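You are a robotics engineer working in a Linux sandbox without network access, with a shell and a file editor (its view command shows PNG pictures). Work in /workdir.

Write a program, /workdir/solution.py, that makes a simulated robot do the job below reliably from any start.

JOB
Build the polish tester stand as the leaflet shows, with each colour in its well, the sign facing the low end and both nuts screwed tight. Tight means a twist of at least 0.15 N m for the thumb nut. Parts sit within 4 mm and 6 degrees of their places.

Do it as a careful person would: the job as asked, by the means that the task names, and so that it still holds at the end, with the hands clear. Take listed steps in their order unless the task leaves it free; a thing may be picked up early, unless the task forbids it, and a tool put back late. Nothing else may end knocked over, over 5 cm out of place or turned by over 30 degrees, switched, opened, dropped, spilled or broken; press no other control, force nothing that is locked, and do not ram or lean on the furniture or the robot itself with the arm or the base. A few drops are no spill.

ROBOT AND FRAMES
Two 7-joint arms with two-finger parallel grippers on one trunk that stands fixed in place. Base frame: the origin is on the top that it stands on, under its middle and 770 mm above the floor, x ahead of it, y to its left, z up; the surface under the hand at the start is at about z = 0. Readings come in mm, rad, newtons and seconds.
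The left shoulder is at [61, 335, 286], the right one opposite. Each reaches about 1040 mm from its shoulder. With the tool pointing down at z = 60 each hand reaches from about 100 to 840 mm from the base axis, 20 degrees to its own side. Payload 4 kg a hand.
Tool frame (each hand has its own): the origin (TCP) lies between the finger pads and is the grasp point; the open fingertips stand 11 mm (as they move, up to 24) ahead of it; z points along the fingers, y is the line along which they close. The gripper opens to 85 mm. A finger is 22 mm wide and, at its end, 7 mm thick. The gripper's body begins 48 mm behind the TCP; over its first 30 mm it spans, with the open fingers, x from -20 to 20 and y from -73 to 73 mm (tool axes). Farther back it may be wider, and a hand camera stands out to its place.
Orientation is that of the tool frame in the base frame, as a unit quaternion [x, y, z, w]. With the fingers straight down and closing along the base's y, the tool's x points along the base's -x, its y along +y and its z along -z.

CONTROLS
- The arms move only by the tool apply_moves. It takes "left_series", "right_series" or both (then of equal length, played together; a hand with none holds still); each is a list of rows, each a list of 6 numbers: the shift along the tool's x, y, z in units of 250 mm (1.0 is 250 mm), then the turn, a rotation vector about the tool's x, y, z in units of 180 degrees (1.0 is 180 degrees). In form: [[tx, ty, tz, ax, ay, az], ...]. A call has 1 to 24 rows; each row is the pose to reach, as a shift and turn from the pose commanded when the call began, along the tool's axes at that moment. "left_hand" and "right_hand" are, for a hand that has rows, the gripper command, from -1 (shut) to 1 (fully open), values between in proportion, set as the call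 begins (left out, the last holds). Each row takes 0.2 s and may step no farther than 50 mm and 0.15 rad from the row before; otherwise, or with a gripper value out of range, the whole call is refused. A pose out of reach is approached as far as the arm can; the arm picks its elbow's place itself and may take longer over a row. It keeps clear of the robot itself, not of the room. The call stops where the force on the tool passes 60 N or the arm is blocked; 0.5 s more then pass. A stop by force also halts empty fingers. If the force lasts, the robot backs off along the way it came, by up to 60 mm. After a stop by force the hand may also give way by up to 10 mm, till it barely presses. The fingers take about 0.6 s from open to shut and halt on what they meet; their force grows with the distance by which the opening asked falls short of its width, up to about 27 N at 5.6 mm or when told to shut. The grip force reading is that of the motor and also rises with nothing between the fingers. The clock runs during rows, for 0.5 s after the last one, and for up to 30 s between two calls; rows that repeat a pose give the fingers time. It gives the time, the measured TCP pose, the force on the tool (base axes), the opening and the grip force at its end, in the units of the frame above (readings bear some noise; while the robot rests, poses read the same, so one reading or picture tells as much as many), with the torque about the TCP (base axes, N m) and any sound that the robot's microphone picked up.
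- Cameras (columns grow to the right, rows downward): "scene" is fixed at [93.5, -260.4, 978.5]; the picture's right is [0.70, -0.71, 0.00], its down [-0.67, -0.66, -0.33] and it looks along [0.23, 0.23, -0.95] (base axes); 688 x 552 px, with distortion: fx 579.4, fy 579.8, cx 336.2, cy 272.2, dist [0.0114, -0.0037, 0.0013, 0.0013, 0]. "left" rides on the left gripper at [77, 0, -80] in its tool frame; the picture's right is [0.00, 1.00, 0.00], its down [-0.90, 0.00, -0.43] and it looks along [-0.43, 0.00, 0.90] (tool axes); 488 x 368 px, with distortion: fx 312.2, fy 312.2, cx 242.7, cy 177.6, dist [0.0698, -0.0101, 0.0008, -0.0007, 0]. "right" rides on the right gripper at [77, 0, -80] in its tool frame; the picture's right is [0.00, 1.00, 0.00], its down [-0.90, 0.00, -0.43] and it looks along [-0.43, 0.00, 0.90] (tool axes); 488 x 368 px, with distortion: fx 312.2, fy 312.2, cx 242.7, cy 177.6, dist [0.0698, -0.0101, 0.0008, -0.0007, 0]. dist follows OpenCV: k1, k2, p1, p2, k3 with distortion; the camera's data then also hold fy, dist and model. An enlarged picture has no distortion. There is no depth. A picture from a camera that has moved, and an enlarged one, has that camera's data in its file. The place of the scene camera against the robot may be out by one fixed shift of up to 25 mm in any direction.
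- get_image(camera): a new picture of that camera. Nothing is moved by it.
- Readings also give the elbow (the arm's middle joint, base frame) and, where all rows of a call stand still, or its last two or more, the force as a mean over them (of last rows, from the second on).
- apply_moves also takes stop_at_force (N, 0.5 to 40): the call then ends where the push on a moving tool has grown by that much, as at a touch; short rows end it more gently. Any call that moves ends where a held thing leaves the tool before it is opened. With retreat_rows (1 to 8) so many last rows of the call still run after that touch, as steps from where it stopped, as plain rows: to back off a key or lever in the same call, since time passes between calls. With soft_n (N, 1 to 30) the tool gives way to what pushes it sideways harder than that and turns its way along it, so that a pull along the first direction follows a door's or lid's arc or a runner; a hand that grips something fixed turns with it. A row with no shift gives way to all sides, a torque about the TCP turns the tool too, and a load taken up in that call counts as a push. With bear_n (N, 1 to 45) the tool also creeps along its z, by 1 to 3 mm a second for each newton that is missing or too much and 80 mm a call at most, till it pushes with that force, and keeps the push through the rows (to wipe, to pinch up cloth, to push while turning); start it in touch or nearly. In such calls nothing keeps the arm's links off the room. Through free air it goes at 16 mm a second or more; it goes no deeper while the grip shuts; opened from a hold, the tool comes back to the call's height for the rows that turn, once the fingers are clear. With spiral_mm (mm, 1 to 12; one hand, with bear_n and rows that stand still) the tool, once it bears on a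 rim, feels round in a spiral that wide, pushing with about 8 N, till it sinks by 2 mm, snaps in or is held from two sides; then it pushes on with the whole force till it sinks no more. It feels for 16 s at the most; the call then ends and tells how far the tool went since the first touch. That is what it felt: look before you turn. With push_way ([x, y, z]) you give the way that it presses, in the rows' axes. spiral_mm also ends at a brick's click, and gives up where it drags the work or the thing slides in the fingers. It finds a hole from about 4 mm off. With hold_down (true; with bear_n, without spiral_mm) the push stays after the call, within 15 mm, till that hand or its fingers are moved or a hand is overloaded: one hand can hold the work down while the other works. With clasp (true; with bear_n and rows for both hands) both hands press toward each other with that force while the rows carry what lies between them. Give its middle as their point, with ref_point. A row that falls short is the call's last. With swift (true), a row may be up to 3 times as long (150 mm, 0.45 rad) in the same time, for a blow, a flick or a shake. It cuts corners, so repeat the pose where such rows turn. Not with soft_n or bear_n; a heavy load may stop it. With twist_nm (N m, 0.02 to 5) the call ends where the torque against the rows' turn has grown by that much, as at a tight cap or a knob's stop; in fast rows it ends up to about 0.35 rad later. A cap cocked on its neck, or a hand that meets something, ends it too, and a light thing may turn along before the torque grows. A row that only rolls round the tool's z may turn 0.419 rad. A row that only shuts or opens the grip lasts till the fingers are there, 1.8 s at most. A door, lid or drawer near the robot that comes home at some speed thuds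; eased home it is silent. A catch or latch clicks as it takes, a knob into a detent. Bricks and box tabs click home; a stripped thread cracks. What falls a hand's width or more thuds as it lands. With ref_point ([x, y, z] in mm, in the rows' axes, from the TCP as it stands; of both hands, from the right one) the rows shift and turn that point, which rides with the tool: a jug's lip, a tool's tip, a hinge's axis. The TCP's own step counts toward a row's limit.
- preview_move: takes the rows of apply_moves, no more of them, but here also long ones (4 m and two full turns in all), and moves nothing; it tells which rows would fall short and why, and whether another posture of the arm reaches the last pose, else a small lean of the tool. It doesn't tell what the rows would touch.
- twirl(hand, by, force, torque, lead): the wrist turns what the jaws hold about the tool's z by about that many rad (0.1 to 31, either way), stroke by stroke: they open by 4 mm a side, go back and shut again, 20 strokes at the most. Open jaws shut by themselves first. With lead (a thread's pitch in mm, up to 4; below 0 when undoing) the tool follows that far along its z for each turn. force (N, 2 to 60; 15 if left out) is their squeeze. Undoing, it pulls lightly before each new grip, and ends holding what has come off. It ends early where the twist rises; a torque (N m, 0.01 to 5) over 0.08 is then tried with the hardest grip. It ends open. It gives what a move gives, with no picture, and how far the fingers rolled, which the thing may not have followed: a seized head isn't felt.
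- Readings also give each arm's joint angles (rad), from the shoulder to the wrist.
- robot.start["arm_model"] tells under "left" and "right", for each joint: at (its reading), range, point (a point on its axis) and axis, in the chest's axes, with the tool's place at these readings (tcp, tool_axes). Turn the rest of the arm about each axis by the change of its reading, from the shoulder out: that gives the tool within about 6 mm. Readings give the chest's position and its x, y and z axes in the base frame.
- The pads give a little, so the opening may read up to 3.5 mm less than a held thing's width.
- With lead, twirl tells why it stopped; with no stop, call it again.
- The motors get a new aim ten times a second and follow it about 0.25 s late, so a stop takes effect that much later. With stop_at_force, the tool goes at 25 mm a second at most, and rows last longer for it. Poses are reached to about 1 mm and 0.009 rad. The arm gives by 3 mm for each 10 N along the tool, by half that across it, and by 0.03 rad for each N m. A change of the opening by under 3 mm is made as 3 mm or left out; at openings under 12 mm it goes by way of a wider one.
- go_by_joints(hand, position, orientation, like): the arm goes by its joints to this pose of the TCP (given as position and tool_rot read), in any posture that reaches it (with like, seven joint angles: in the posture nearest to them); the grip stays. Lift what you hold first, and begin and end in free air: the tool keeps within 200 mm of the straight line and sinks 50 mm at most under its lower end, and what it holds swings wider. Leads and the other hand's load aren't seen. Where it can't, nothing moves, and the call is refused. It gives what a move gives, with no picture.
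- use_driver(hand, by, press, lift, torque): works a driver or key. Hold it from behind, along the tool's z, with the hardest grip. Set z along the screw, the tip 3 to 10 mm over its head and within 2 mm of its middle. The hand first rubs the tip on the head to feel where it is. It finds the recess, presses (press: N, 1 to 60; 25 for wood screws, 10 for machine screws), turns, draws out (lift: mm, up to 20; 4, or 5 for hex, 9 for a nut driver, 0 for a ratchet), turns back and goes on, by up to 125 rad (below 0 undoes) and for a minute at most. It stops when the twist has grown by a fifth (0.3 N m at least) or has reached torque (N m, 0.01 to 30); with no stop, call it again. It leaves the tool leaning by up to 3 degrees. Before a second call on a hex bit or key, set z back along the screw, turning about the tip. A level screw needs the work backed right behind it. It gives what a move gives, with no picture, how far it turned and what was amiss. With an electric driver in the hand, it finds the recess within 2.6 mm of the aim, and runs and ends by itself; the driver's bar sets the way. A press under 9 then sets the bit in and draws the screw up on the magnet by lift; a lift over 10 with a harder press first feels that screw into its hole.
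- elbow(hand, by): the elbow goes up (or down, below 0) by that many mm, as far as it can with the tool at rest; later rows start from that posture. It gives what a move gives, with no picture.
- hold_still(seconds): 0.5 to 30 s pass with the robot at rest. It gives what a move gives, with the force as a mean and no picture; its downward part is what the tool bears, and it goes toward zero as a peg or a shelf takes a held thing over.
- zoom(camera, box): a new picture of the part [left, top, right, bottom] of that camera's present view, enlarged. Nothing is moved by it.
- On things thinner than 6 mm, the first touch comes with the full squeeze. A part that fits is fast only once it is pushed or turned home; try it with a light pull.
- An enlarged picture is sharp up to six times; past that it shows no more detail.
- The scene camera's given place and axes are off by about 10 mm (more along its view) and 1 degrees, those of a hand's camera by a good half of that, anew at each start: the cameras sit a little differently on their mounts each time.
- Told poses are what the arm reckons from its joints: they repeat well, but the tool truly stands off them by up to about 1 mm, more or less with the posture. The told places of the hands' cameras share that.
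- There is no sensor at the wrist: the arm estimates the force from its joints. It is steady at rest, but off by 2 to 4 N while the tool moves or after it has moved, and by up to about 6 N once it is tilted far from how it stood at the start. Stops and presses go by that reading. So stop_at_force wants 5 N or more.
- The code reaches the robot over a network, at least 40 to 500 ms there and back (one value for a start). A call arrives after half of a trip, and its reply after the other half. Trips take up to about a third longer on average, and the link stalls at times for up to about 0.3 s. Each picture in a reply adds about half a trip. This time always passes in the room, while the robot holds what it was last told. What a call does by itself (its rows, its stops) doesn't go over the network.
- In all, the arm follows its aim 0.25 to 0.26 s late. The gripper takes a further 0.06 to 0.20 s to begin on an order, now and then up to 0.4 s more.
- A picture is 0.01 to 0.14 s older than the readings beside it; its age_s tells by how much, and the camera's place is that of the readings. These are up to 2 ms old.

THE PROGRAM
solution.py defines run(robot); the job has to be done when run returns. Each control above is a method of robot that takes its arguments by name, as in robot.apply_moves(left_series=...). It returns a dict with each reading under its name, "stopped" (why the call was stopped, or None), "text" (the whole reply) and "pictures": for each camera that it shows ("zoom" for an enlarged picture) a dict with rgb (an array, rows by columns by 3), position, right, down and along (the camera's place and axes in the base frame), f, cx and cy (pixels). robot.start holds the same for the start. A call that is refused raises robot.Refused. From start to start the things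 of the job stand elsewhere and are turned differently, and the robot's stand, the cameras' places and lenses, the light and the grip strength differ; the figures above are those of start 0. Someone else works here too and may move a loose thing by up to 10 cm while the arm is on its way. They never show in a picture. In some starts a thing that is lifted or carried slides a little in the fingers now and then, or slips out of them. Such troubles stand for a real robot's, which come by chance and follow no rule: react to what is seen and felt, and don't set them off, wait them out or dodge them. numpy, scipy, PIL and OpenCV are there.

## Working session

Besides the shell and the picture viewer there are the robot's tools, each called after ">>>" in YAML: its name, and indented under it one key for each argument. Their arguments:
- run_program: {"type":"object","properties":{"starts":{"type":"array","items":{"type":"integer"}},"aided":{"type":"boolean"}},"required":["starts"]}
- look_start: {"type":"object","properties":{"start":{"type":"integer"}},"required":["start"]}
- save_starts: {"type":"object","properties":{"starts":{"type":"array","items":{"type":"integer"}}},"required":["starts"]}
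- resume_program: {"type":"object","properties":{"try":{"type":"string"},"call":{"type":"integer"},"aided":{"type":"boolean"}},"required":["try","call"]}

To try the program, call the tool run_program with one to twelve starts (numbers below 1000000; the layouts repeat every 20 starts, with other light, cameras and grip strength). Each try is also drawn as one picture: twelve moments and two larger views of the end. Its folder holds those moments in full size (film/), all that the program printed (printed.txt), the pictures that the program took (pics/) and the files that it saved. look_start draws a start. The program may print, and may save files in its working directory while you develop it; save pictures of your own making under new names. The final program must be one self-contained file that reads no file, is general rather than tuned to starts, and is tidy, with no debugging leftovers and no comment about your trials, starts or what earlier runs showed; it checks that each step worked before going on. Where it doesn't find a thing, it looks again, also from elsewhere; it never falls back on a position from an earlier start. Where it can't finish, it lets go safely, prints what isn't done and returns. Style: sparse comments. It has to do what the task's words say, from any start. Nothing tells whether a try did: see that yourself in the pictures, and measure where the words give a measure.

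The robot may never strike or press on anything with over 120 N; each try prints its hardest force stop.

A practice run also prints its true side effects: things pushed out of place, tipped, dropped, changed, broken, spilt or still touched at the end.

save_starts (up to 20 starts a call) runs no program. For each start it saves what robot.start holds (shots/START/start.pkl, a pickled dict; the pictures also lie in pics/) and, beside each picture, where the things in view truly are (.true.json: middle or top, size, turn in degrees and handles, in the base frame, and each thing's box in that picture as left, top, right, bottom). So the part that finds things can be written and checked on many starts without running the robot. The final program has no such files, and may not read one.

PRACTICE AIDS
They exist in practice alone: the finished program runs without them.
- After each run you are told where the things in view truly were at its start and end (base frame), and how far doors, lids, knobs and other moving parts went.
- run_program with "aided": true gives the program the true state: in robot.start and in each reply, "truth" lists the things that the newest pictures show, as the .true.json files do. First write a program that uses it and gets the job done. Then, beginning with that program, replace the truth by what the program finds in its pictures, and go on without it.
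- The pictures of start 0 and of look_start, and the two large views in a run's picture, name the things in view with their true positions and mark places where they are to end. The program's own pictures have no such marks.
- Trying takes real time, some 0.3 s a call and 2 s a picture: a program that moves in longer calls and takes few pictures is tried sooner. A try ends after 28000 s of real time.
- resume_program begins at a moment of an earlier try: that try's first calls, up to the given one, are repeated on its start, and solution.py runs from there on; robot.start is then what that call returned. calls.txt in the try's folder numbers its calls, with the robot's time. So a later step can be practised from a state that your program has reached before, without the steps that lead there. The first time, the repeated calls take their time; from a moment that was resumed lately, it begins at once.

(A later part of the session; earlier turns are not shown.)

```bash
cd /workdir; ls runs/025_start169; cat runs/025_start169/printed.txt; awk '/===== orange/{f=1} /===== yellow/{f=0} f' runs/025_start169/log.txt | cut -c1-220; grep -n -B12 -A40 "VERIFY" runs/025_start169/log.txt | tail -70 | cut -c1-220
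```

```text
calls.txt
film
film.png
log.txt
pics
printed.txt
rec.pkl
solution.py
states.pkl
orange tester: it doesn't sit in its place
orange tester: there is no way to take it
[175 379s] ===== orange tester
[175 379s] plan orange tester left w18 (3.0 0.0 69.2 | -0.0 -165.0 -0.0) tilts [14. 15.] True
[178 392s] go_by_joints 
[178 392s] park right [ 199.4 -366.2  267.7] ()
[180 394s] plan orange tester left w18 (3.0 0.0 69.2 | -0.0 -165.0 -0.0) tilts [15. 15.] True
[181 398s] park right [ 218.  -542.6  385.2] None
[183 401s] study 0.74 (-1.3 -0.1 -0.5 | 0.3 0.5 -0.1) [ 288.9 -364.5   43.1] 1.00
[185 406s] feel False to go 0.6 F [ 1.7 -3.7 -0.1]  q3 -0.05
[186 407s] grip 0 -> 17.5
[189 412s] stand 0.85 (-0.9 -1.4 -0.4 | -0.2 0.0 0.2) s[-0.1 -0.2] s[-0.1 -0. ] t[0.6 0.3] t[-0.6  0.3]
[191 415s] stand 0.86 (-0.1 0.6 0.2 | 0.0 0.1 -0.2) s[ 0. -0.] s[-0. -0.] t[ 0.7 -0.1] t[-0.8  0.1]
[192 415s] line_up True 0.75 [1.  1.6 0.7] ['0.46', '0.44', '0.60', '0.74']
[192 415s] load 0.68 (1.0 0.5 0.3 | 0.2 -1.3 -0.0)
[192 415s]    part vs seat (0.7 -0.5 48.5 | 0.0 -1.3 0.0)
[193 419s] feel False to go 0.4 F [-0.5  0.4  2.3] (-0.0 0.0 16.2 | -0.0 0.3 0.0) q3 -0.39
[194 422s] feel False to go 3.6 F [0.4 3.4 4.3] (-0.0 -0.7 0.5 | 0.0 0.1 -0.0) q3 -0.38
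[195 422s] stand 0.80 (0.2 -0.1 0.2 | 0.2 0.0 0.2) s[0. 0.] s[ 0. -0.] t[ 0.3 -0.7] t[-0.1  0.4]
[196 422s] line_up True 0.72 [0.3 1.4 0.2] ['0.47', '0.58', '0.79', '0.85']
[196 422s] load 0.69 (1.2 0.5 -0.1 | 0.3 -1.1 -0.0)
[196 422s]    part vs seat (0.9 -0.2 -0.1 | -0.1 0.5 -0.0)
[197 426s] grip 32 -> 32.4
[199 427s] stand 0.85 (-0.1 -0.4 0.0 | -0.1 -0.0 0.1) s[0. 0.] s[0.  0.3] t[ 0.3 -0.5] t[-0.2  0.4]
[200 427s] line_up True 0.70 [0.5 1.4 0.2] ['0.64', '0.58', '0.82', '0.69']
[200 427s] refit orange tester 0.72 (0.8 -0.4 -0.1 | 0.6 -0.3 -0.0) ['0.80', '0.73'] ['0.44', '0.61']
[200 427s] checkpoint 7
[588 1289s] ===== orange tester
[590 1298s] locate orange tester (array([ 206. , -113.4,   26.5]), '0.29')
[590 1298s] SETBACK <run_path>.Setback: there is no way to take it
[590 1298s] forget orange tester
[592 1302s] locate orange tester None
[597 1313s] go_by_joints 
[602 1325s] locate orange tester (array([239.7, -90.3,  26.8]), '0.24')
[602 1325s] rediscover orange tester (array([ 234.2, -138.9,   87. ]), '(234.5 -138.6 51.0 | 0.4 -0.5 7.7)') 16 s
[604 1345s] stand 0.69 (-0.3 -0.5 -0.4 | -0.2 -0.3 -0.0) s[0.2 0.1] s[-0.1  0. ] t[-0.1 -0.4] t[ 0.4 -0.2]
[607 1348s] stand 0.81 (-0.5 0.3 0.5 | -0.1 0.2 -0.1) s[0. 0.] s[-0.1  0.2] t[-0.1 -0.5] t[ 0.1 -0.3]
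[608 1348s] line_up True 0.62 [-0.  -0.1  0. ] ['0.00', '0.86', '0.63', '0.99']
[608 1348s] refit orange tester 0.74 (0.9 -0.3 0.2 | 0.6 -0.2 -0.0) ['0.82', '0.80'] ['0.46', None]
[608 1348s] checkpoint 14
[608 1348s] ===== inspect
[613 1360s] go_by_joints 
[617 1371s] stand 0.67 (0.5 -0.3 -0.2 | 0.2 -0.1 0.2) s[0.2 0.2] s[-0.1  0.1] t[-0.3 -0.5] t[ 0.4 -0.2]
[617 1371s] line_up True 0.67 [ 0.2 -0.1  0.4] ['0.52', '0.71', '0.63', '0.00']
[617 1371s] line_up True 0.66 [1.1 0.4 1.8] ['0.62', '0.60', '0.82', '0.81']
[617 1371s] line_up True 0.67 [0.3 0.9 0.6] ['0.64', '0.48', '0.44', '0.96']
[617 1371s] line_up False 0.30 [ 9.3  8.3 -1. ] ['0.16', '0.00', '0.32', '0.00']
[617 1371s] refit nut 0.68 (1.0 0.1 -0.9 | -0.1 -0.2 -0.0) ['0.60', '0.79', '0.77'] ['0.57', '0.56', '0.24']
[617 1371s] refit nut 0.67 (-0.1 0.1 -1.0 | 0.0 0.8 0.0) ['0.59', '0.83', '0.70'] ['0.80', '0.34', '0.83']
[617 1371s] refit purple tester 0.69 (-0.0 -0.3 0.5 | 0.5 -0.0 -0.0) ['0.71', '0.70', '0.92'] ['0.59', '0.71', None]
[617 1371s] refit blue tester 0.69 (-1.1 -0.3 0.2 | 0.3 0.1 0.0) ['0.69', '0.73', '0.94'] ['0.47', '0.57', None]
[617 1371s] refit green tester 0.74 (0.2 -0.2 0.5 | 0.3 0.3 0.0) ['0.73', '0.76', '0.82'] ['0.46', None, None]
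[617 1371s] refit yellow tester 0.70 (-0.9 0.3 0.4 | -0.1 -0.0 -0.0) ['0.70', '0.69', '0.81'] ['0.32', '0.50', None]
[617 1371s] refit orange tester 0.74 (0.1 -0.3 0.7 | 0.3 0.2 0.0) ['0.78', '0.76', '0.80'] ['0.16', None, None]
[617 1371s] refit red tester 0.77 (0.2 0.6 0.2 | -0.3 -0.4 0.0) ['0.73', '0.82', '0.86'] ['0.44', None, None]
[617 1371s] refit tray 0.61 (-0.6 -0.7 1.2 | 0.2 -0.2 0.1) ['0.80', '0.51', '0.62'] ['0.90', None, None]
[617 1371s] refit tray 0.75 (0.4 -0.3 1.4 | 0.0 -0.0 0.1) ['0.86', '0.73', '0.75'] ['0.91', None, None]
[619 1380s] END real 2412 s
494-[588 1289s] line_up True 0.70 [ 0.1 -0.   0.5] ['0.47', '0.42', '0.27', '0.00']
495-[588 1289s] line_up True 0.66 [0.3 0.1 1.5] ['0.64', '0.62', '0.77', '0.84']
496-[588 1289s] line_up True 0.67 [ 1.2  0.8 -0. ] ['0.68', '0.50', '0.45', '0.78']
497-[588 1289s] line_up False 0.32 [ 9.1  9.2 -0.7] ['0.26', '0.00', '0.32', '0.00']
498-[588 1289s] refit nut 0.68 (-0.2 0.4 -0.8 | -0.1 -0.2 0.0) ['0.60', '0.80', '0.73'] ['0.73', '0.54', '0.22']
499-[588 1289s] refit nut 0.72 (-0.3 0.1 -1.4 | -0.0 1.0 0.0) ['0.72', '0.80', '0.75'] ['0.57', '0.32', '0.87']
500-[588 1289s] refit purple tester 0.75 (-0.4 -0.3 0.4 | 0.7 0.2 -0.0) ['0.83', '0.71', '0.94'] ['0.66', '0.70', None]
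501-[588 1289s] refit blue tester 0.70 (-1.3 -0.4 -0.2 | 0.3 -0.1 0.0) ['0.73', '0.71', '0.94'] ['0.52', None, None]
502-[588 1289s] refit green tester 0.76 (-0.2 -0.4 0.3 | 0.4 0.5 -0.0) ['0.80', '0.76', '0.82'] ['0.42', None, None]
503-[588 1289s] refit yellow tester 0.70 (-1.3 0.2 0.5 | -0.0 0.1 0.0) ['0.68', '0.68', '0.83'] ['0.18', '0.48', None]
504-[588 1289s] refit orange tester 0.69 (0.6 -0.7 0.5 | 0.0 -0.4 0.0) ['0.63', '0.76', '0.78'] ['0.04', None, None]
505-[588 1289s] forget orange tester
506:[588 1289s] VERIFY FAILED orange tester
507-[588 1289s] refit red tester 0.79 (0.5 0.3 0.0 | -0.5 -0.7 -0.0) ['0.80', '0.80', '0.88'] ['0.39', '0.26', None]
508-[588 1289s] refit tray 0.64 (-0.3 -0.5 1.2 | 0.2 -0.5 0.1) ['0.92', '0.51', '0.58'] ['0.93', None, None]
509-[588 1289s] refit tray 0.61 (1.0 -0.1 2.1 | -0.2 -0.2 0.1) ['0.70', '0.65', '0.56'] ['0.87', '0.82', None]
510-[588 1289s] ===== orange tester
511-[590 1298s] locate orange tester (array([ 206. , -113.4,   26.5]), '0.29')
512-[590 1298s] SETBACK <run_path>.Setback: there is no way to take it
513-[590 1298s] forget orange tester
514-[592 1302s] locate orange tester None
515-[597 1313s] go_by_joints 
516-[602 1325s] locate orange tester (array([239.7, -90.3,  26.8]), '0.24')
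517-[602 1325s] rediscover orange tester (array([ 234.2, -138.9,   87. ]), '(234.5 -138.6 51.0 | 0.4 -0.5 7.7)') 16 s
518-[604 1345s] stand 0.69 (-0.3 -0.5 -0.4 | -0.2 -0.3 -0.0) s[0.2 0.1] s[-0.1  0. ] t[-0.1 -0.4] t[ 0.4 -0.2]
519-[607 1348s] stand 0.81 (-0.5 0.3 0.5 | -0.1 0.2 -0.1) s[0. 0.] s[-0.1  0.2] t[-0.1 -0.5] t[ 0.1 -0.3]
520-[608 1348s] line_up True 0.62 [-0.  -0.1  0. ] ['0.00', '0.86', '0.63', '0.99']
521-[608 1348s] refit orange tester 0.74 (0.9 -0.3 0.2 | 0.6 -0.2 -0.0) ['0.82', '0.80'] ['0.46', None]
522-[608 1348s] checkpoint 14
523-[608 1348s] ===== inspect
524-[613 1360s] go_by_joints 
525-[617 1371s] stand 0.67 (0.5 -0.3 -0.2 | 0.2 -0.1 0.2) s[0.2 0.2] s[-0.1  0.1] t[-0.3 -0.5] t[ 0.4 -0.2]
526-[617 1371s] line_up True 0.67 [ 0.2 -0.1  0.4] ['0.52', '0.71', '0.63', '0.00']
527-[617 1371s] line_up True 0.66 [1.1 0.4 1.8] ['0.62', '0.60', '0.82', '0.81']
528-[617 1371s] line_up True 0.67 [0.3 0.9 0.6] ['0.64', '0.48', '0.44', '0.96']
529-[617 1371s] line_up False 0.30 [ 9.3  8.3 -1. ] ['0.16', '0.00', '0.32', '0.00']
530-[617 1371s] refit nut 0.68 (1.0 0.1 -0.9 | -0.1 -0.2 -0.0) ['0.60', '0.79', '0.77'] ['0.57', '0.56', '0.24']
531-[617 1371s] refit nut 0.67 (-0.1 0.1 -1.0 | 0.0 0.8 0.0) ['0.59', '0.83', '0.70'] ['0.80', '0.34', '0.83']
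532-[617 1371s] refit purple tester 0.69 (-0.0 -0.3 0.5 | 0.5 -0.0 -0.0) ['0.71', '0.70', '0.92'] ['0.59', '0.71', None]
533-[617 1371s] refit blue tester 0.69 (-1.1 -0.3 0.2 | 0.3 0.1 0.0) ['0.69', '0.73', '0.94'] ['0.47', '0.57', None]
534-[617 1371s] refit green tester 0.74 (0.2 -0.2 0.5 | 0.3 0.3 0.0) ['0.73', '0.76', '0.82'] ['0.46', None, None]
535-[617 1371s] refit yellow tester 0.70 (-0.9 0.3 0.4 | -0.1 -0.0 -0.0) ['0.70', '0.69', '0.81'] ['0.32', '0.50', None]
536-[617 1371s] refit orange tester 0.74 (0.1 -0.3 0.7 | 0.3 0.2 0.0) ['0.78', '0.76', '0.80'] ['0.16', None, None]
537-[617 1371s] refit red tester 0.77 (0.2 0.6 0.2 | -0.3 -0.4 0.0) ['0.73', '0.82', '0.86'] ['0.44', None, None]
538-[617 1371s] refit tray 0.61 (-0.6 -0.7 1.2 | 0.2 -0.2 0.1) ['0.80', '0.51', '0.62'] ['0.90', None, None]
539-[617 1371s] refit tray 0.75 (0.4 -0.3 1.4 | 0.0 -0.0 0.1) ['0.86', '0.73', '0.75'] ['0.91', None, None]
540-[619 1380s] END real 2412 s
```

```bash
cd /workdir; awk '/===== brace/{f=1} /===== tray/{f=0} f' runs/025_start164/log.txt | grep -v -E "^\S+ \S+ (stand|line_up) " | cut -c1-200
```

```text
[82 158s] ===== brace
[82 158s] plan brace right w8 (-2.8 0.0 32.4 | 0.0 165.0 0.0) tilts [15. 15.] True
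[84 167s] go_by_joints 
[84 167s] park left [140.6  62.7 290.8] ()
[86 170s] plan brace right w8 (-2.8 0.0 32.4 | 0.0 165.0 0.0) tilts [15. 15.] True
[88 174s] study 0.58 (-3.9 0.4 2.1 | 0.4 0.2 0.2) [392.8 135.8  27.2] 1.00
[90 177s] feel False to go 0.5 F [-0.3  0.9 -0.4]  q3 0.41
[91 178s] grip 0 -> 8.0
[97 185s] load 0.55 (2.3 0.6 -1.9 | 1.0 0.5 -0.1)
[97 185s]    part vs seat (3.4 0.3 70.8 | 0.8 0.1 0.2)
[98 189s] SETBACK <run_path>.Setback: it doesn't go in from this grip
[101 197s] park left [336.1 142.1 291.7] ()
[105 202s] load 0.55 (2.6 0.6 -1.2 | 0.9 0.3 0.1)
[106 205s] feel False to go 0.9 F [-0.5  0.1  0.1]  q3 0.44
[107 208s] feel True to go 8.3 F [-0.5 -0.4  2.2]  q3 0.39
[108 209s] grip 22 -> 22.1
[110 210s] plan brace right w8 (-2.8 0.0 32.4 | 0.0 165.0 0.0) tilts [14. 15.] True
[112 213s] plan brace right w8 (-2.8 0.0 32.4 | 0.0 165.0 0.0) tilts [14. 15.] True
[113 216s] park left [212.4 112.1 294.8] [ 0.3 -0.9 -0. ]
[115 218s] study 0.84 (-3.5 0.9 6.8 | 1.5 0.5 0.3) [ 140.  -147.4   26.3] 1.00
[117 222s] feel False to go 0.7 F [ 0.5  0.4 -0.7]  q3 0.41
[118 223s] grip 0 -> 8.0
[124 230s] load 0.54 (2.1 0.6 -9.9 | 0.6 -1.3 -0.0)
[124 230s]    part vs seat (3.4 0.6 63.3 | 0.6 -1.6 0.1)
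[125 234s] feel False to go 0.2 F [-1.1  0.8 -0.1] (-0.0 -0.3 44.9 | -0.2 -0.1 0.0) q3 0.26
[127 234s] load 0.65 (2.2 1.0 -10.0 | 1.2 -1.2 0.0)
[127 234s]    part vs seat (1.8 1.0 45.6 | 0.5 -0.4 0.3)
[128 236s] feel False to go 0.5 F [-0.2 -0.4 -0.3] (-0.1 -0.4 39.6 | 0.1 -0.0 0.3) q3 0.26
[129 238s] feel True to go 36.7 F [ 0.5 -0.4 -0.3] (-1.1 -0.8 33.6 | -0.1 0.6 0.1) q3 0.26
[130 242s] wiggle True 1 [ 0.7  0.8 -2.8] [ 2.9 -0.7 -0.4]
[131 246s] feel True to go 10.1 F [-2.1  0.2  1.1] (-0.3 0.2 7.0 | -0.1 0.2 -0.0) q3 0.25
[133 254s] wiggle True 2 [ 0.6 -0.1 -2.8] [ 2.3 -0.1 -0.6]
[134 255s] feel False to go 2.5 F [0.1 1.8 4.6] (0.2 0.2 -0.5 | 0.1 -0.0 -0.1) q3 0.24
[136 255s] load 0.66 (2.3 1.0 -10.0 | 1.2 -1.5 0.0)
[136 255s]    part vs seat (-1.4 1.3 -0.4 | -0.2 -0.6 0.2)
[137 257s] grip 22 -> 22.1
[140 258s] refit brace 0.83 (0.4 0.4 -0.1 | 0.9 0.0 0.0) ['0.96', '0.80'] ['0.99', '0.76']
[140 258s] checkpoint 3
```

```bash
cd /workdir && wc -l src/*.py && grep -n "def verify" -A45 src/e_scene.py
```

```text
    90 src/a_geom.py
   214 src/b_shapes.py
   216 src/c_fit.py
   230 src/d_find.py
   361 src/e_scene.py
   244 src/f_arm.py
   144 src/g_plan.py
   622 src/h_job.py
  2121 total
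345:    def verify(self, part, views):
346-        """Counts a part to the stand if the pictures show it in its place. If they don't, it is loose or lost. Tells which."""
347-        seat = part.T = self.seat(part)
348-        others, seated = self.known(part, self.leaflet), Body(part.shape, seat)
349-        fit(views, [seated], [Freedom([seated], seated.frame, 0.4, 0.15)], others, (1.5, 1, 0.6, 0.5))
350-        share = self.refit(part, views, part.frame @ pose(R=seat[:3, :3]) @ rz(QUARTER * (part.shape is SIDE)), UP)
351-        if likeness(views, seated, others) > share - 0.06:
352-            part.T = seated.T
353-        shown = [p for p in (presence(view, part, others) for view in views) if p is not None]
354-        coloured = max(shown or [1]) > 0.1 or (share > 0.6 and part.shape is not BOTTLE)
355-        fitted = share > 0.35 and coloured and self.is_home(part) and part.T[2, 3] < seat[2, 3] + 3
356-        self.stand = [b for b in self.stand if b is not part] + [part] * bool(fitted)
357-        if fitted:
358-            part.T = seat
359-        elif share < 0.5 or not coloured:
360-            part.forget()
361-        return fitted
```

```bash
cd /workdir && cat build.py && ls runs | tail -20
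```

```text
# build.py final | dev [key=value ...] [resume=runs/DIR:steps_done]
import sys,glob,pickle,base64,zlib,cv2
src=''.join(open(f).read() for f in sorted(glob.glob('/workdir/src/*.py')))
def items(f):
    f=open(f,'rb')
    while True:
        try:yield pickle.load(f)
        except EOFError:return
if sys.argv[1]=='dev':
    cfg=dict(a.split('=') for a in sys.argv[2:]);res=None
    if 'resume' in cfg:
        d,k=cfg.pop('resume').split(':');start=next(items(d+'/rec.pkl'))[0]
        for p in start['pictures'].values():p['rgb']=cv2.imdecode(p['rgb'],1).shape
        st=[s for s in items(d+'/states.pkl') if len(s['stand'])-1==int(k)][-1];start.pop('truth',0)
        res=base64.b64encode(zlib.compress(pickle.dumps((start,st)))).decode();print('resume at call',st['n'])
    src+='\nCONFIG=%r\nRESUME=%r\n'%({k:float(v) for k,v in cfg.items()},res)+open('/workdir/hooks.py').read()
open('/workdir/solution.py','w').write(src);compile(src,'s','exec')
022_start134
022_start136
022_start139
023_start128
024_start141
024_start142
024_start146
024_start147
024_start148
024_start150
024_start152
024_start159
025_start160
025_start163
025_start164
025_start165
025_start166
025_start168
025_start169
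025_start177
```

```bash
cd /workdir && sed -n 1,361p src/e_scene.py
```

```text
# ---------------------------------------------------------------- what stands where

COLOURS = (("red", "orange", "yellow"), ("green", "blue", "purple"))     # front and back row, left to right from the gold strip
TABLE_LO, TABLE_HI, CELL = np.array([40.0, -640.0]), np.array([700.0, 620.0]), 10.0


def sight_base(view, like):
    """The base as one picture alone shows it near a pose, or None."""
    near = like[:2, 3]
    _, T = search([view], [Body(BASE, UPRIGHT, "brown")], heading(like) + rad(np.arange(-12, 13, 2.0)), near - 45, near + 45, count=1)[0]
    base = Body(BASE, T)
    toward = pose(base.middle, turn(swing_to(UP, unit(view.T[:3, 3] - base.middle))))
    snap([view], [base], toward, lattice((14, 1.4), (14, 1.4), (32, 4), yaw=(3, 1.5)))
    snap([view], [base], toward, lattice((3, 0.75), (3, 0.75), (9, 3), yaw=(2, 0.5)))
    fit([view], [base], [Freedom([base], base.T, 10, 2)], reaches=(2, 1))
    snap([view], [base], base.T, lattice((12, 0.6), (12, 0.6)))
    fit([view], [base], [Freedom([base], base.T, 10, 2)], reaches=(2, 1, 0.5))
    share, count = agreement([view], base)
    return base if share > 0.5 and count > 300 else None


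class Scene:
    def __init__(self):
        self.base = Body(BASE, None, "brown", "base")
        self.leaflet = Body(LEAFLET, None, "white", "leaflet")
        self.boards = [Body(shape, None, "board", "board") for shape in BOARDS]
        self.parts = [Body(TRAY, None, "pink", "tray") for _ in range(2)] + [Body(SIGN, None, "black", "sign")]
        self.parts += [Body(BOTTLE, None, c, c + " tester") for row in COLOURS for c in row]
        self.parts += [Body(SIDE, None, "white", "side") for _ in range(2)] + [Body(BRACE, None, "white", "brace")]
        self.parts += [Body(NUT, None, "gold", "nut") for _ in range(2)]
        self.stand, self.racks, self.bare = [self.base], [], None
        self.order = self.read_leaflet()

    def read_leaflet(self):
        """Gives each part its slot and the bodies that take it. Returns the parts in the order of the leaflet's steps."""
        sides, trays, testers = self.of(SIDE), self.of(TRAY), {p.colour: p for p in self.of(BOTTLE)}
        both = [(side, np.array([x, 0, 0])) for side, x in zip(sides, (-SPAN, SPAN))]
        steps = [(side, at(p[0], 0, FLOOR_Z), []) for side, p in both]
        steps += [(self.of(BRACE)[0], at(0, NOTCH_Y, FLOOR_Z + NOTCH_Z - 8.2), both)]
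        steps += [(tray, at(0, y, FLOOR_Z + z), both) for tray, y, z in zip(trays, PEG_Y, STEP_Z)]
        steps += [(testers[colour], at(x, y, FLOOR_Z + z + WELL_Z), [(tray, np.zeros(3))])
                  for row, tray, y, z in zip(COLOURS, trays, PEG_Y, STEP_Z) for colour, x in zip(row, WELLS)]
        steps += [(self.of(SIGN)[0], at(0, POST_Y, FLOOR_Z + POST_Z), both)]
        steps += [(nut, at(p[0], POST_Y, FLOOR_Z + POST_Z + 8), [(side, np.zeros(3))]) for nut, (side, p) in zip(self.of(NUT), both)]
        for part, slot, mates in steps:
            part.slot, part.mates = slot, mates
        return [step[0] for step in steps]

    def todo(self):
        return [part for part in self.order if part not in self.stand]

    @property
    def centre(self):
        """The middle of the space that the stand takes."""
        return np.r_[(300, 0) if self.base.T is None else self.base.T[:2, 3], 105]

    def of(self, shape):
        return [p for p in self.parts if p.shape is shape]

    def known(self, *but):
        """The things above board height whose places are known."""
        return [b for b in [self.base, self.leaflet, *self.parts] if b.T is not None and b not in but]

    def fixtures(self):
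        """What the hands must keep away from at any height: the robot's posts and whatever borders the work place."""
        out = [Body(MAST, UPRIGHT), Body(SHOULDER_POST, at(60, 330)), Body(SHOULDER_POST, at(60, -330))]
        y = self.centre[1] + np.array([-365, 365])
        if all(b.T is not None for b in self.boards):
            y = np.concatenate([b.points[:, 1] for b in self.boards])
        out += [Body(CLUTTER, at(y=y.max())), Body(CLUTTER, at(y=y.min()) @ rz(np.pi))]
        out += [Body(SHELF, at(y=y.max() + 600)), Body(SHELF, at(y=y.min() - 485))]
        if self.leaflet.T is not None:
            top = place(self.leaflet.T, (0, 320, 0))
            out += [self.leaflet, Body(WALL, at(top[0] + 10, top[1]) @ rz(-QUARTER))]
        return out

    def obstacles(self, *but):
        return self.known(self.leaflet, *but) + self.racks + [b for b in self.boards if b.T is not None] + self.fixtures()

    def ground(self, p):
        """The height of the top under point p."""
        on_board = any(b.T is not None and b.shape.distance(place(inv(b.T), [p[0], p[1], 4])) < 3 for b in self.boards)
        return BOARD_Z if on_board else 0.0

    def is_resting(self, body):
        """Whether a body lies flat on the table or a board, in one of its usual ways."""
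        usual = any(abs(abs(body.T[2, :3]) @ abs(rest[2, :3]) - 1) < (0.02 if body.shape is SIDE else 0.004) for rest in RESTS[body.shape])
        return usual and body.heights[0] < BOARD_Z + 4

    # ---- loose things

    def settle(self, body, views, others):
        """Fits a body that lies about where it is thought to. Returns how well its edges agree."""
        level, slack = body.T[2, 2] > 0.95 and self.is_resting(body), 6 + body.shape.radius / 6
        if body.shape is SIDE and level:
            snap(views, [body], body.T, lattice((7, 1), (7, 1.4), pitch=(10, 1), yaw=(2, 2)), others)
            freedom = body.T, (4, 4, 0.7), (0.5, 3, 3)
        else:
            spin = (0, 1) if abs(body.T[2, 2]) > 0.95 and body.shape in ROUND else (min(12, 450 / body.shape.radius), 70 / body.shape.radius)
            snap(views, [body], body.frame, lattice((slack, 1), (slack, 1), yaw=spin), others)
            freedom = body.frame, (4, 4, 0.7 if level else 2.5), (1.5, 1.5, 4) if level else 5
        fit(views, [body], [Freedom([body], *freedom)], others, (2, 1, 0.5))
        if body.shape not in ROUND:
            snap(views, [body], body.T, lattice(**{"y" if body.shape is SIDE else "x": (slack, 0.4)}), others)
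            fit(views, [body], [Freedom([body], body.frame, 0.5, 0.3)], others, (1, 0.5))
        share, count = agreement(views, body, others)
        return share * count / (count + 10)

    def locate(self, body, views, lo=TABLE_LO, hi=TABLE_HI):
        """Looks for a body between lo and hi and sets its pose if it is there."""
        shape, found, sure = body.shape, [], 0.33
        others = self.known(body, self.leaflet)
        hiding = self.known(body) if body.colour == "white" else [b for b in others if b is not self.base]
        for k, rest in enumerate([UPRIGHT] if shape is NUT else RESTS[shape]):
            T = resting(shape, rest)
            trial = Body(shape, at(z=BOARD_Z / 2) @ T, body.colour)
            found += [(score * (0.85 if k else 1), motion @ T)
                      for score, motion in search(views, [trial], headings_for(shape, T), lo, hi, hiding, count=3)]
        found = sorted((f for f in found if self.is_possible(place(f[1], shape.middle))), key=lambda f: -f[0])
        for score, T in found[:5]:
            if score > max(0.7 * found[0][0], 0.15):
                trial = Body(shape, at(z=self.ground(place(T, shape.middle))) @ T)
                if shape in (TRAY, SIGN, BRACE):
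                    snap(views, [trial], trial.T, lattice((50, 1.5), (5, 1.2), (5, 1.2) if abs(T[2, 2]) < 0.5 else (0, 1)), others)
                merit = np.sqrt(score * self.settle(trial, views, others))
                if merit > sure:
                    body.T, sure = trial.T, merit

    def is_possible(self, p):
        """Whether a loose thing can have its middle at p: not behind the leaflet, nor inside the base or a fixture."""
        if self.leaflet.T is not None:
            x, _, z = place(inv(self.leaflet.T), p)
            if z < 5 and abs(x) < 260:
                return False
        return all(b.gap_to([p]) > 0 for b in [self.base, *self.fixtures()])

    def rediscover(self, part, views, near):
        """Finds a part that may lie in any way near a point, on or against other things, from pictures taken all round it."""
        others, part.T, sure = self.known(part, self.leaflet), None, 0.42
        self.locate(part, views, near[:2] - 150, near[:2] + 150)
        poses = [] if part.T is None else [part.T]
        part.T = None
        if np.linalg.norm((self.seat(part)[:3, 3] - near)[:2]) < 120:
            poses.append(self.seat(part))
        for T in poses + guess_poses(views, part, self.known(part) + self.racks, near):
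            trial = Body(part.shape, T, part.colour)
            for reach in (8, 3):
                snap(views, [trial], trial.frame, lattice(*[(reach, reach / 6)] * 3), others)
                fit(views, [trial], [Freedom([trial], trial.frame, 4, 6)], others, (reach / 2, reach / 3, 1, 0.7))
            shown = [presence(view, trial, others) for view in views]
            merit = likeness(views, trial, others, 0.8) * min(1, 0.5 + 2 * np.mean([p for p in shown if p is not None] or [0]))
            if merit > sure and self.is_possible(trial.middle):
                part.T, sure = trial.T, merit + 0.03

    def study(self, part, views):
        """Tries the ways in which a part may rest where it was seen. The last picture is a close one. Returns how well it agrees."""
        shape, others, eye = part.shape, self.known(part, self.leaflet), views[0].T[:3, 3]
        if not self.is_resting(part):
            fit(views, [part], [Freedom([part], part.frame, 2, 2)], others, (2.5, 1.5, 0.8, 0.5))
            return agreement(views[-1:], part, others, 0.8)[0]
        poses = [part.T]
        if shape is NUT:
            poses += [at(*part.middle[:2]) @ rz(a) @ resting(NUT, rest) for rest in RESTS[NUT]
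                      for a in (rad(np.arange(0, 360, 20)) if abs(rest[2, 2]) < 0.5 else [0])]
        trials = []
        for T in poses:
            trial = Body(shape, T)
            for level in (0, BOARD_Z):
                ray = part.middle - eye
                height = trial.middle[2] - trial.heights[0] + level
                shifted = Body(shape, at(*(eye + ray * (height - eye[2]) / ray[2] - trial.middle)) @ T)
                odd = level != self.ground(shifted.middle)
                trials.append((self.settle(shifted, views, others) * (0.85 if odd else 1), shifted))
        best = max(trials, key=lambda t: t[0])[1]
        fit(views[-1:], [best], [Freedom([best], best.frame, (2, 2, 0.2), (0.3, 0.3, 2))], others, (1.5, 0.8, 0.5))
        part.T = best.T
        return agreement(views[-1:], best, others)[0]

    def refit(self, part, views, frame, way):
        """Fits a part that may have slid, mostly one way, and turned in the x-z plane of a frame. Returns how well its edges agree."""
        others, best, found = self.known(part, self.leaflet), 0, part.T
        slope, step = way @ frame[:3, :3] * (1, 0, 1), min(2.0, 50 / part.shape.radius)
        pitches = (0, -10, 10, -20, 20) if part.shape in ROUND else (0, -5, 5, -10, 10, -16, 16, -24, 24)
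        starts = sorted(((far, pitch) for far in (0, 13, 26) for pitch in pitches), key=lambda start: start[0] / 2.5 + abs(start[1]))
        in_view = agreement(views, part, others)[1]
        for k, (far, pitch) in enumerate([(0, 0)] + starts):
            trial = Body(part.shape, moved(frame, [*far * slope, 0, rad(pitch), 0]) @ part.T)
            if k:
                snap(views, [trial], frame, lattice(x=(16, 1), z=(9, 1), pitch=(5, step)), others)
                snap(views, [trial], frame, lattice(x=(3, 0.5), z=(3, 0.5), pitch=(3, step / 2)), others)
            fit(views, [trial], [Freedom([trial], frame, (2, 0.7, 2), (0.5, 1.5, 0.5))], others, (1.5, 1, 0.6, 0.5))
            slide = place(trial.T @ inv(part.T), frame[:3, 3]) - frame[:3, 3]
            doubt = 0.03 * (k > 0) + 0.002 * abs(pitch) + 0.003 * np.linalg.norm(slide) + 0.004 * max(0, -slide @ way)
            share = likeness(views, trial, others) - doubt - 0.5 * max(0, 0.85 - agreement(views, trial, others)[1] / in_view)
            if share > max(best, 0.3):
                best, found = share, trial.T
            if k and best > (0.66 if k < 8 else 0.56):
                break
        part.T = found
        return best

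    def locate_group(self, members, views, headings, lo=TABLE_LO, hi=TABLE_HI):
        """Looks for bodies that stand in a fixed way to each other, given as (body, pose in the group). Tells if they were found."""
        others, sure = self.known(*(b for b, _ in members)), 0.25
        group = [Body(b.shape, T, b.colour) for b, T in members]
        for score, motion in search(views, group, headings, lo, hi, others, 5.0, 3):
            trial = [Body(b.shape, motion @ b.T) for b in group]
            snap(views, trial, trial[0].frame, lattice((14, 1.4), (14, 1.4), yaw=(3, 0.75)), others)
            fit(views, trial, [Freedom(trial, trial[0].frame, (4, 4, 0.7), (0.2, 0.2, 3))], others, (2, 1))
            merit = np.sqrt(max(score, 0) * np.mean([agreement(views, b, others + trial, 1.0)[0] for b in trial]))
            if merit > sure:
                sure = merit
                for (body, _), found in zip(members, trial):
                    body.T = found.T
        return sure > 0.25

    def find_all(self, views):
        """Finds whatever has no place yet."""
        if self.leaflet.T is None:
            self.locate_group([(self.leaflet, resting(LEAFLET, rx(rad(55))))], views, rad(np.arange(-120, -59, 2.0)), (500, -400), (850, 400))
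        for board, shape, places in zip(self.boards, (BRACE, SIDE), ([(0, 34)], [(40, 40), (95, 40)])):
            racked = [(part, at(*xy, BOARD_Z)) for part, xy in zip(self.of(shape), places)]
            if board.T is None and self.locate_group([(board, UPRIGHT), *racked], views, rad(np.arange(0, 360, 4.0))):
                self.racks += [Body(RACKS[shape], board.T @ T) for _, T in racked]
        for part in self.parts:
            if part.T is None:
                self.locate(part, views)

    def update(self, view, held=None):
        """Looks again for each loose part in view that isn't where it was."""
        for part in self.parts:
            if part.T is not None and part not in (held, *self.stand):
                shown = presence(view, part, self.known(part, self.leaflet))
                if shown is not None and shown < 0.12:
                    part.forget()
        for part in self.parts:
            if part.T is None and part.last is not None:
                self.locate(part, [view], part.last[:2] - 140, part.last[:2] + 140)

    def map_table(self, views):
        """Notes how far each cell of the table is from anything that the pictures don't show as bare wood."""
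        evidence = Evidence(views, TABLE_LO, TABLE_HI, CELL, self.known())
        bare = evidence.level("wood", 0) + evidence.level("board", 0) > 0.6
        self.bare = CELL * cv2.distanceTransform(np.pad(bare.astype(np.uint8), 1), cv2.DIST_L2, 3)[1:-1, 1:-1]

    def spots_for(self, part):
        """Poses in which a part could be left on a free piece of a board or of the table, the best first."""
        P = np.dstack([TABLE_LO + CELL * np.indices(self.bare.shape)[::-1].transpose(1, 2, 0), 0 * self.bare])
        gaps = lambda bodies, z: np.min([b.shape.distance(carry(inv(b.T), P + z * UP)) for b in bodies if b.T is not None] + [0 * self.bare + 70], 0)
        things, off_board = self.known(part) + self.racks + self.fixtures(), gaps(self.boards, BOARD_Z / 2)
        room, spots = np.minimum(gaps(things, 14), gaps(things, 45)), []
        levels = {BOARD_Z: np.where(off_board < -3, room, 0), 0.0: np.min([room, off_board + 15, self.bare - 10], 0)}
        for rest in STANCES[part.shape]:
            turns = [0] if part.shape in ROUND and rest is UPRIGHT else rad(np.arange(0, 360, 30))
            for T in [rz(a) @ resting(part.shape, rest) for a in turns]:
                outline = cv2.convexHull(np.rint(carry(T, part.shape.edges[:, 0])[:, :2] / CELL + 12).astype(np.int32))
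                footprint = cv2.fillConvexPoly(np.zeros((25, 25), np.uint8), outline, 1)
                fits = np.array([cv2.erode(level.astype(np.float32), footprint, borderValue=0) for level in levels.values()])
                merit = np.where(fits.max(0) > 20, fits.max(0) - 0.08 * np.linalg.norm(P - self.base.middle, axis=2), -np.inf)
                for _ in range(3 if len(turns) > 1 else 7):
                    cell = np.unravel_index(merit.argmax(), merit.shape)
                    if np.isfinite(merit[cell]):
                        spots.append((merit[cell] + 100 * (rest is UPRIGHT), at(*P[cell][:2], list(levels)[fits[:, cell[0], cell[1]].argmax()]) @ T))
                    merit[np.linalg.norm(P - P[cell], axis=2) < 130] = -np.inf
        return [T for _, T in sorted(spots, key=lambda spot: -spot[0])]

    # ---- the stand

    def set_stand(self):
        """Sets the base level on the table and each fitted part in its slot."""
        T = at(*self.base.T[:2, 3]) @ rz(heading(self.base.T))
        for body in self.stand:
            body.T = T @ body.slot

    def fit_stand(self, views, slack):
        """Fits the stand, each part of it with a little play. Returns how well the edges agree, or None if few are in view."""
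        others = self.known(self.leaflet, *self.stand)
        self.set_stand()
        snap(views, self.stand, self.base.frame, lattice((slack, slack / 10), (slack, slack / 10), yaw=(slack / 3, slack / 12)), others)
        play = [Freedom([b], b.T, (0.4, 0.4, 0.15), (0.1, 0.5 if b.shape is SIDE else 0.1, 0.2)) for b in self.stand[1:]]
        fit(views, self.stand, [Freedom(self.stand, self.base.frame, (3, 3, 0.8), (0.15, 0.15, 1.5)), *play], others, (2, 1, 0.6, 0.5))
        return self.stand_agreement(views, 80)

    def stand_agreement(self, views, least):
        shares, counts = np.array([agreement(views, b, self.known(self.leaflet)) for b in self.stand]).T
        return shares @ counts / counts.sum() if counts.sum() > least else None

    def line_up(self, view):
        """Corrects the pose of a far camera by how the stand lies in its picture. Tells if the picture is fit for use."""
        others, trial = self.known(self.leaflet, *self.stand), [Body(b.shape, b.T) for b in self.stand]
        toward = pose(self.base.middle + 60 * UP, view.T[:3, :3])
        snap([view], trial, toward, lattice((9, 0.6), (9, 0.6)), others)
        view.T = self.base.T @ inv(trial[0].T) @ view.T
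        fit([view], self.stand, [Freedom([view], toward, 2, 0.15)], others, (1.5, 1, 0.7))
        return (self.stand_agreement([view], 15) or 0) > 0.35

    def follow_stand(self, view):
        """Finds the stand again in a wide picture, also if it has been moved. Tells if that worked."""
        before = self.base.T
        for _ in range(2):
            shown = self.fit_stand([view], 9.0)
            colour = presence(view, self.base, self.known(self.leaflet, *self.stand))
            if shown is not None and shown > (0.42 if colour is None or colour > 0.2 else 0.6):
                return True
            near, headings = before[:2, 3], heading(before) + rad(np.arange(-60, 61, 3.0))
            self.locate_group([(b, b.slot) for b in self.stand], [view], headings, near - 140, near + 140)
        self.base.T = before
        self.set_stand()
        return False

    def seat(self, part):
        """Where a part belongs, going by the bodies that take it."""
        T = self.base.T @ part.slot
        offsets = [place(inv(T) @ mate.T @ inv(mate.slot) @ part.slot, p) - p for mate, p in part.mates if mate in self.stand]
        if not offsets:
            return T
        swing = (offsets[-1][1] - offsets[0][1]) / (2 * SPAN)
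        return T @ at(*np.mean(offsets, 0)[:2]) @ rz(swing)

    def is_home(self, part):
        """Whether a part sits in its place. A nut may still be high on its stud; once turned, it would lift the stand with it."""
        if part.T is None:
            return False
        D = np.abs(part.points - carry(nearest_twin(part.shape, self.seat(part), part.T), part.shape.edges[:, 0])).max(0)
        return all(D < (40 if part.strokes else (3.5, 3.5, 9 if part.shape is NUT else 3.5)))

    def is_loose(self, part):
        return part.T is not None and part not in self.stand and not self.is_home(part)

    def is_in_the_way(self, part):
        """Whether a part lies loose on the stand."""
        return self.is_loose(part) and (np.abs(carry(inv(self.base.T), part.points)[:, :2]) < (95, 78)).all(1).any()

    def is_pinned(self, part):
        """Whether a part fitted later holds this one down."""
        return any(b.gap_to(part.points + 4 * UP) < -1 for b in self.order[self.order.index(part) + 1:] if self.is_home(b))

    def neighbour(self, part):
        """The loose part nearest to one, if it is close enough to keep a hand from it."""
        gaps = {p: p.gap_to(part.points) for p in self.parts if p is not part and self.is_loose(p)}
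        return min((p for p in gaps if gaps[p] < 50), key=gaps.get, default=None)

    def verify(self, part, views):
        """Counts a part to the stand if the pictures show it in its place. If they don't, it is loose or lost. Tells which."""
        seat = part.T = self.seat(part)
        others, seated = self.known(part, self.leaflet), Body(part.shape, seat)
        fit(views, [seated], [Freedom([seated], seated.frame, 0.4, 0.15)], others, (1.5, 1, 0.6, 0.5))
        share = self.refit(part, views, part.frame @ pose(R=seat[:3, :3]) @ rz(QUARTER * (part.shape is SIDE)), UP)
        if likeness(views, seated, others) > share - 0.06:
            part.T = seated.T
        shown = [p for p in (presence(view, part, others) for view in views) if p is not None]
        coloured = max(shown or [1]) > 0.1 or (share > 0.6 and part.shape is not BOTTLE)
        fitted = share > 0.35 and coloured and self.is_home(part) and part.T[2, 3] < seat[2, 3] + 3
        self.stand = [b for b in self.stand if b is not part] + [part] * bool(fitted)
        if fitted:
            part.T = seat
        elif share < 0.5 or not coloured:
            part.forget()
        return fitted
```

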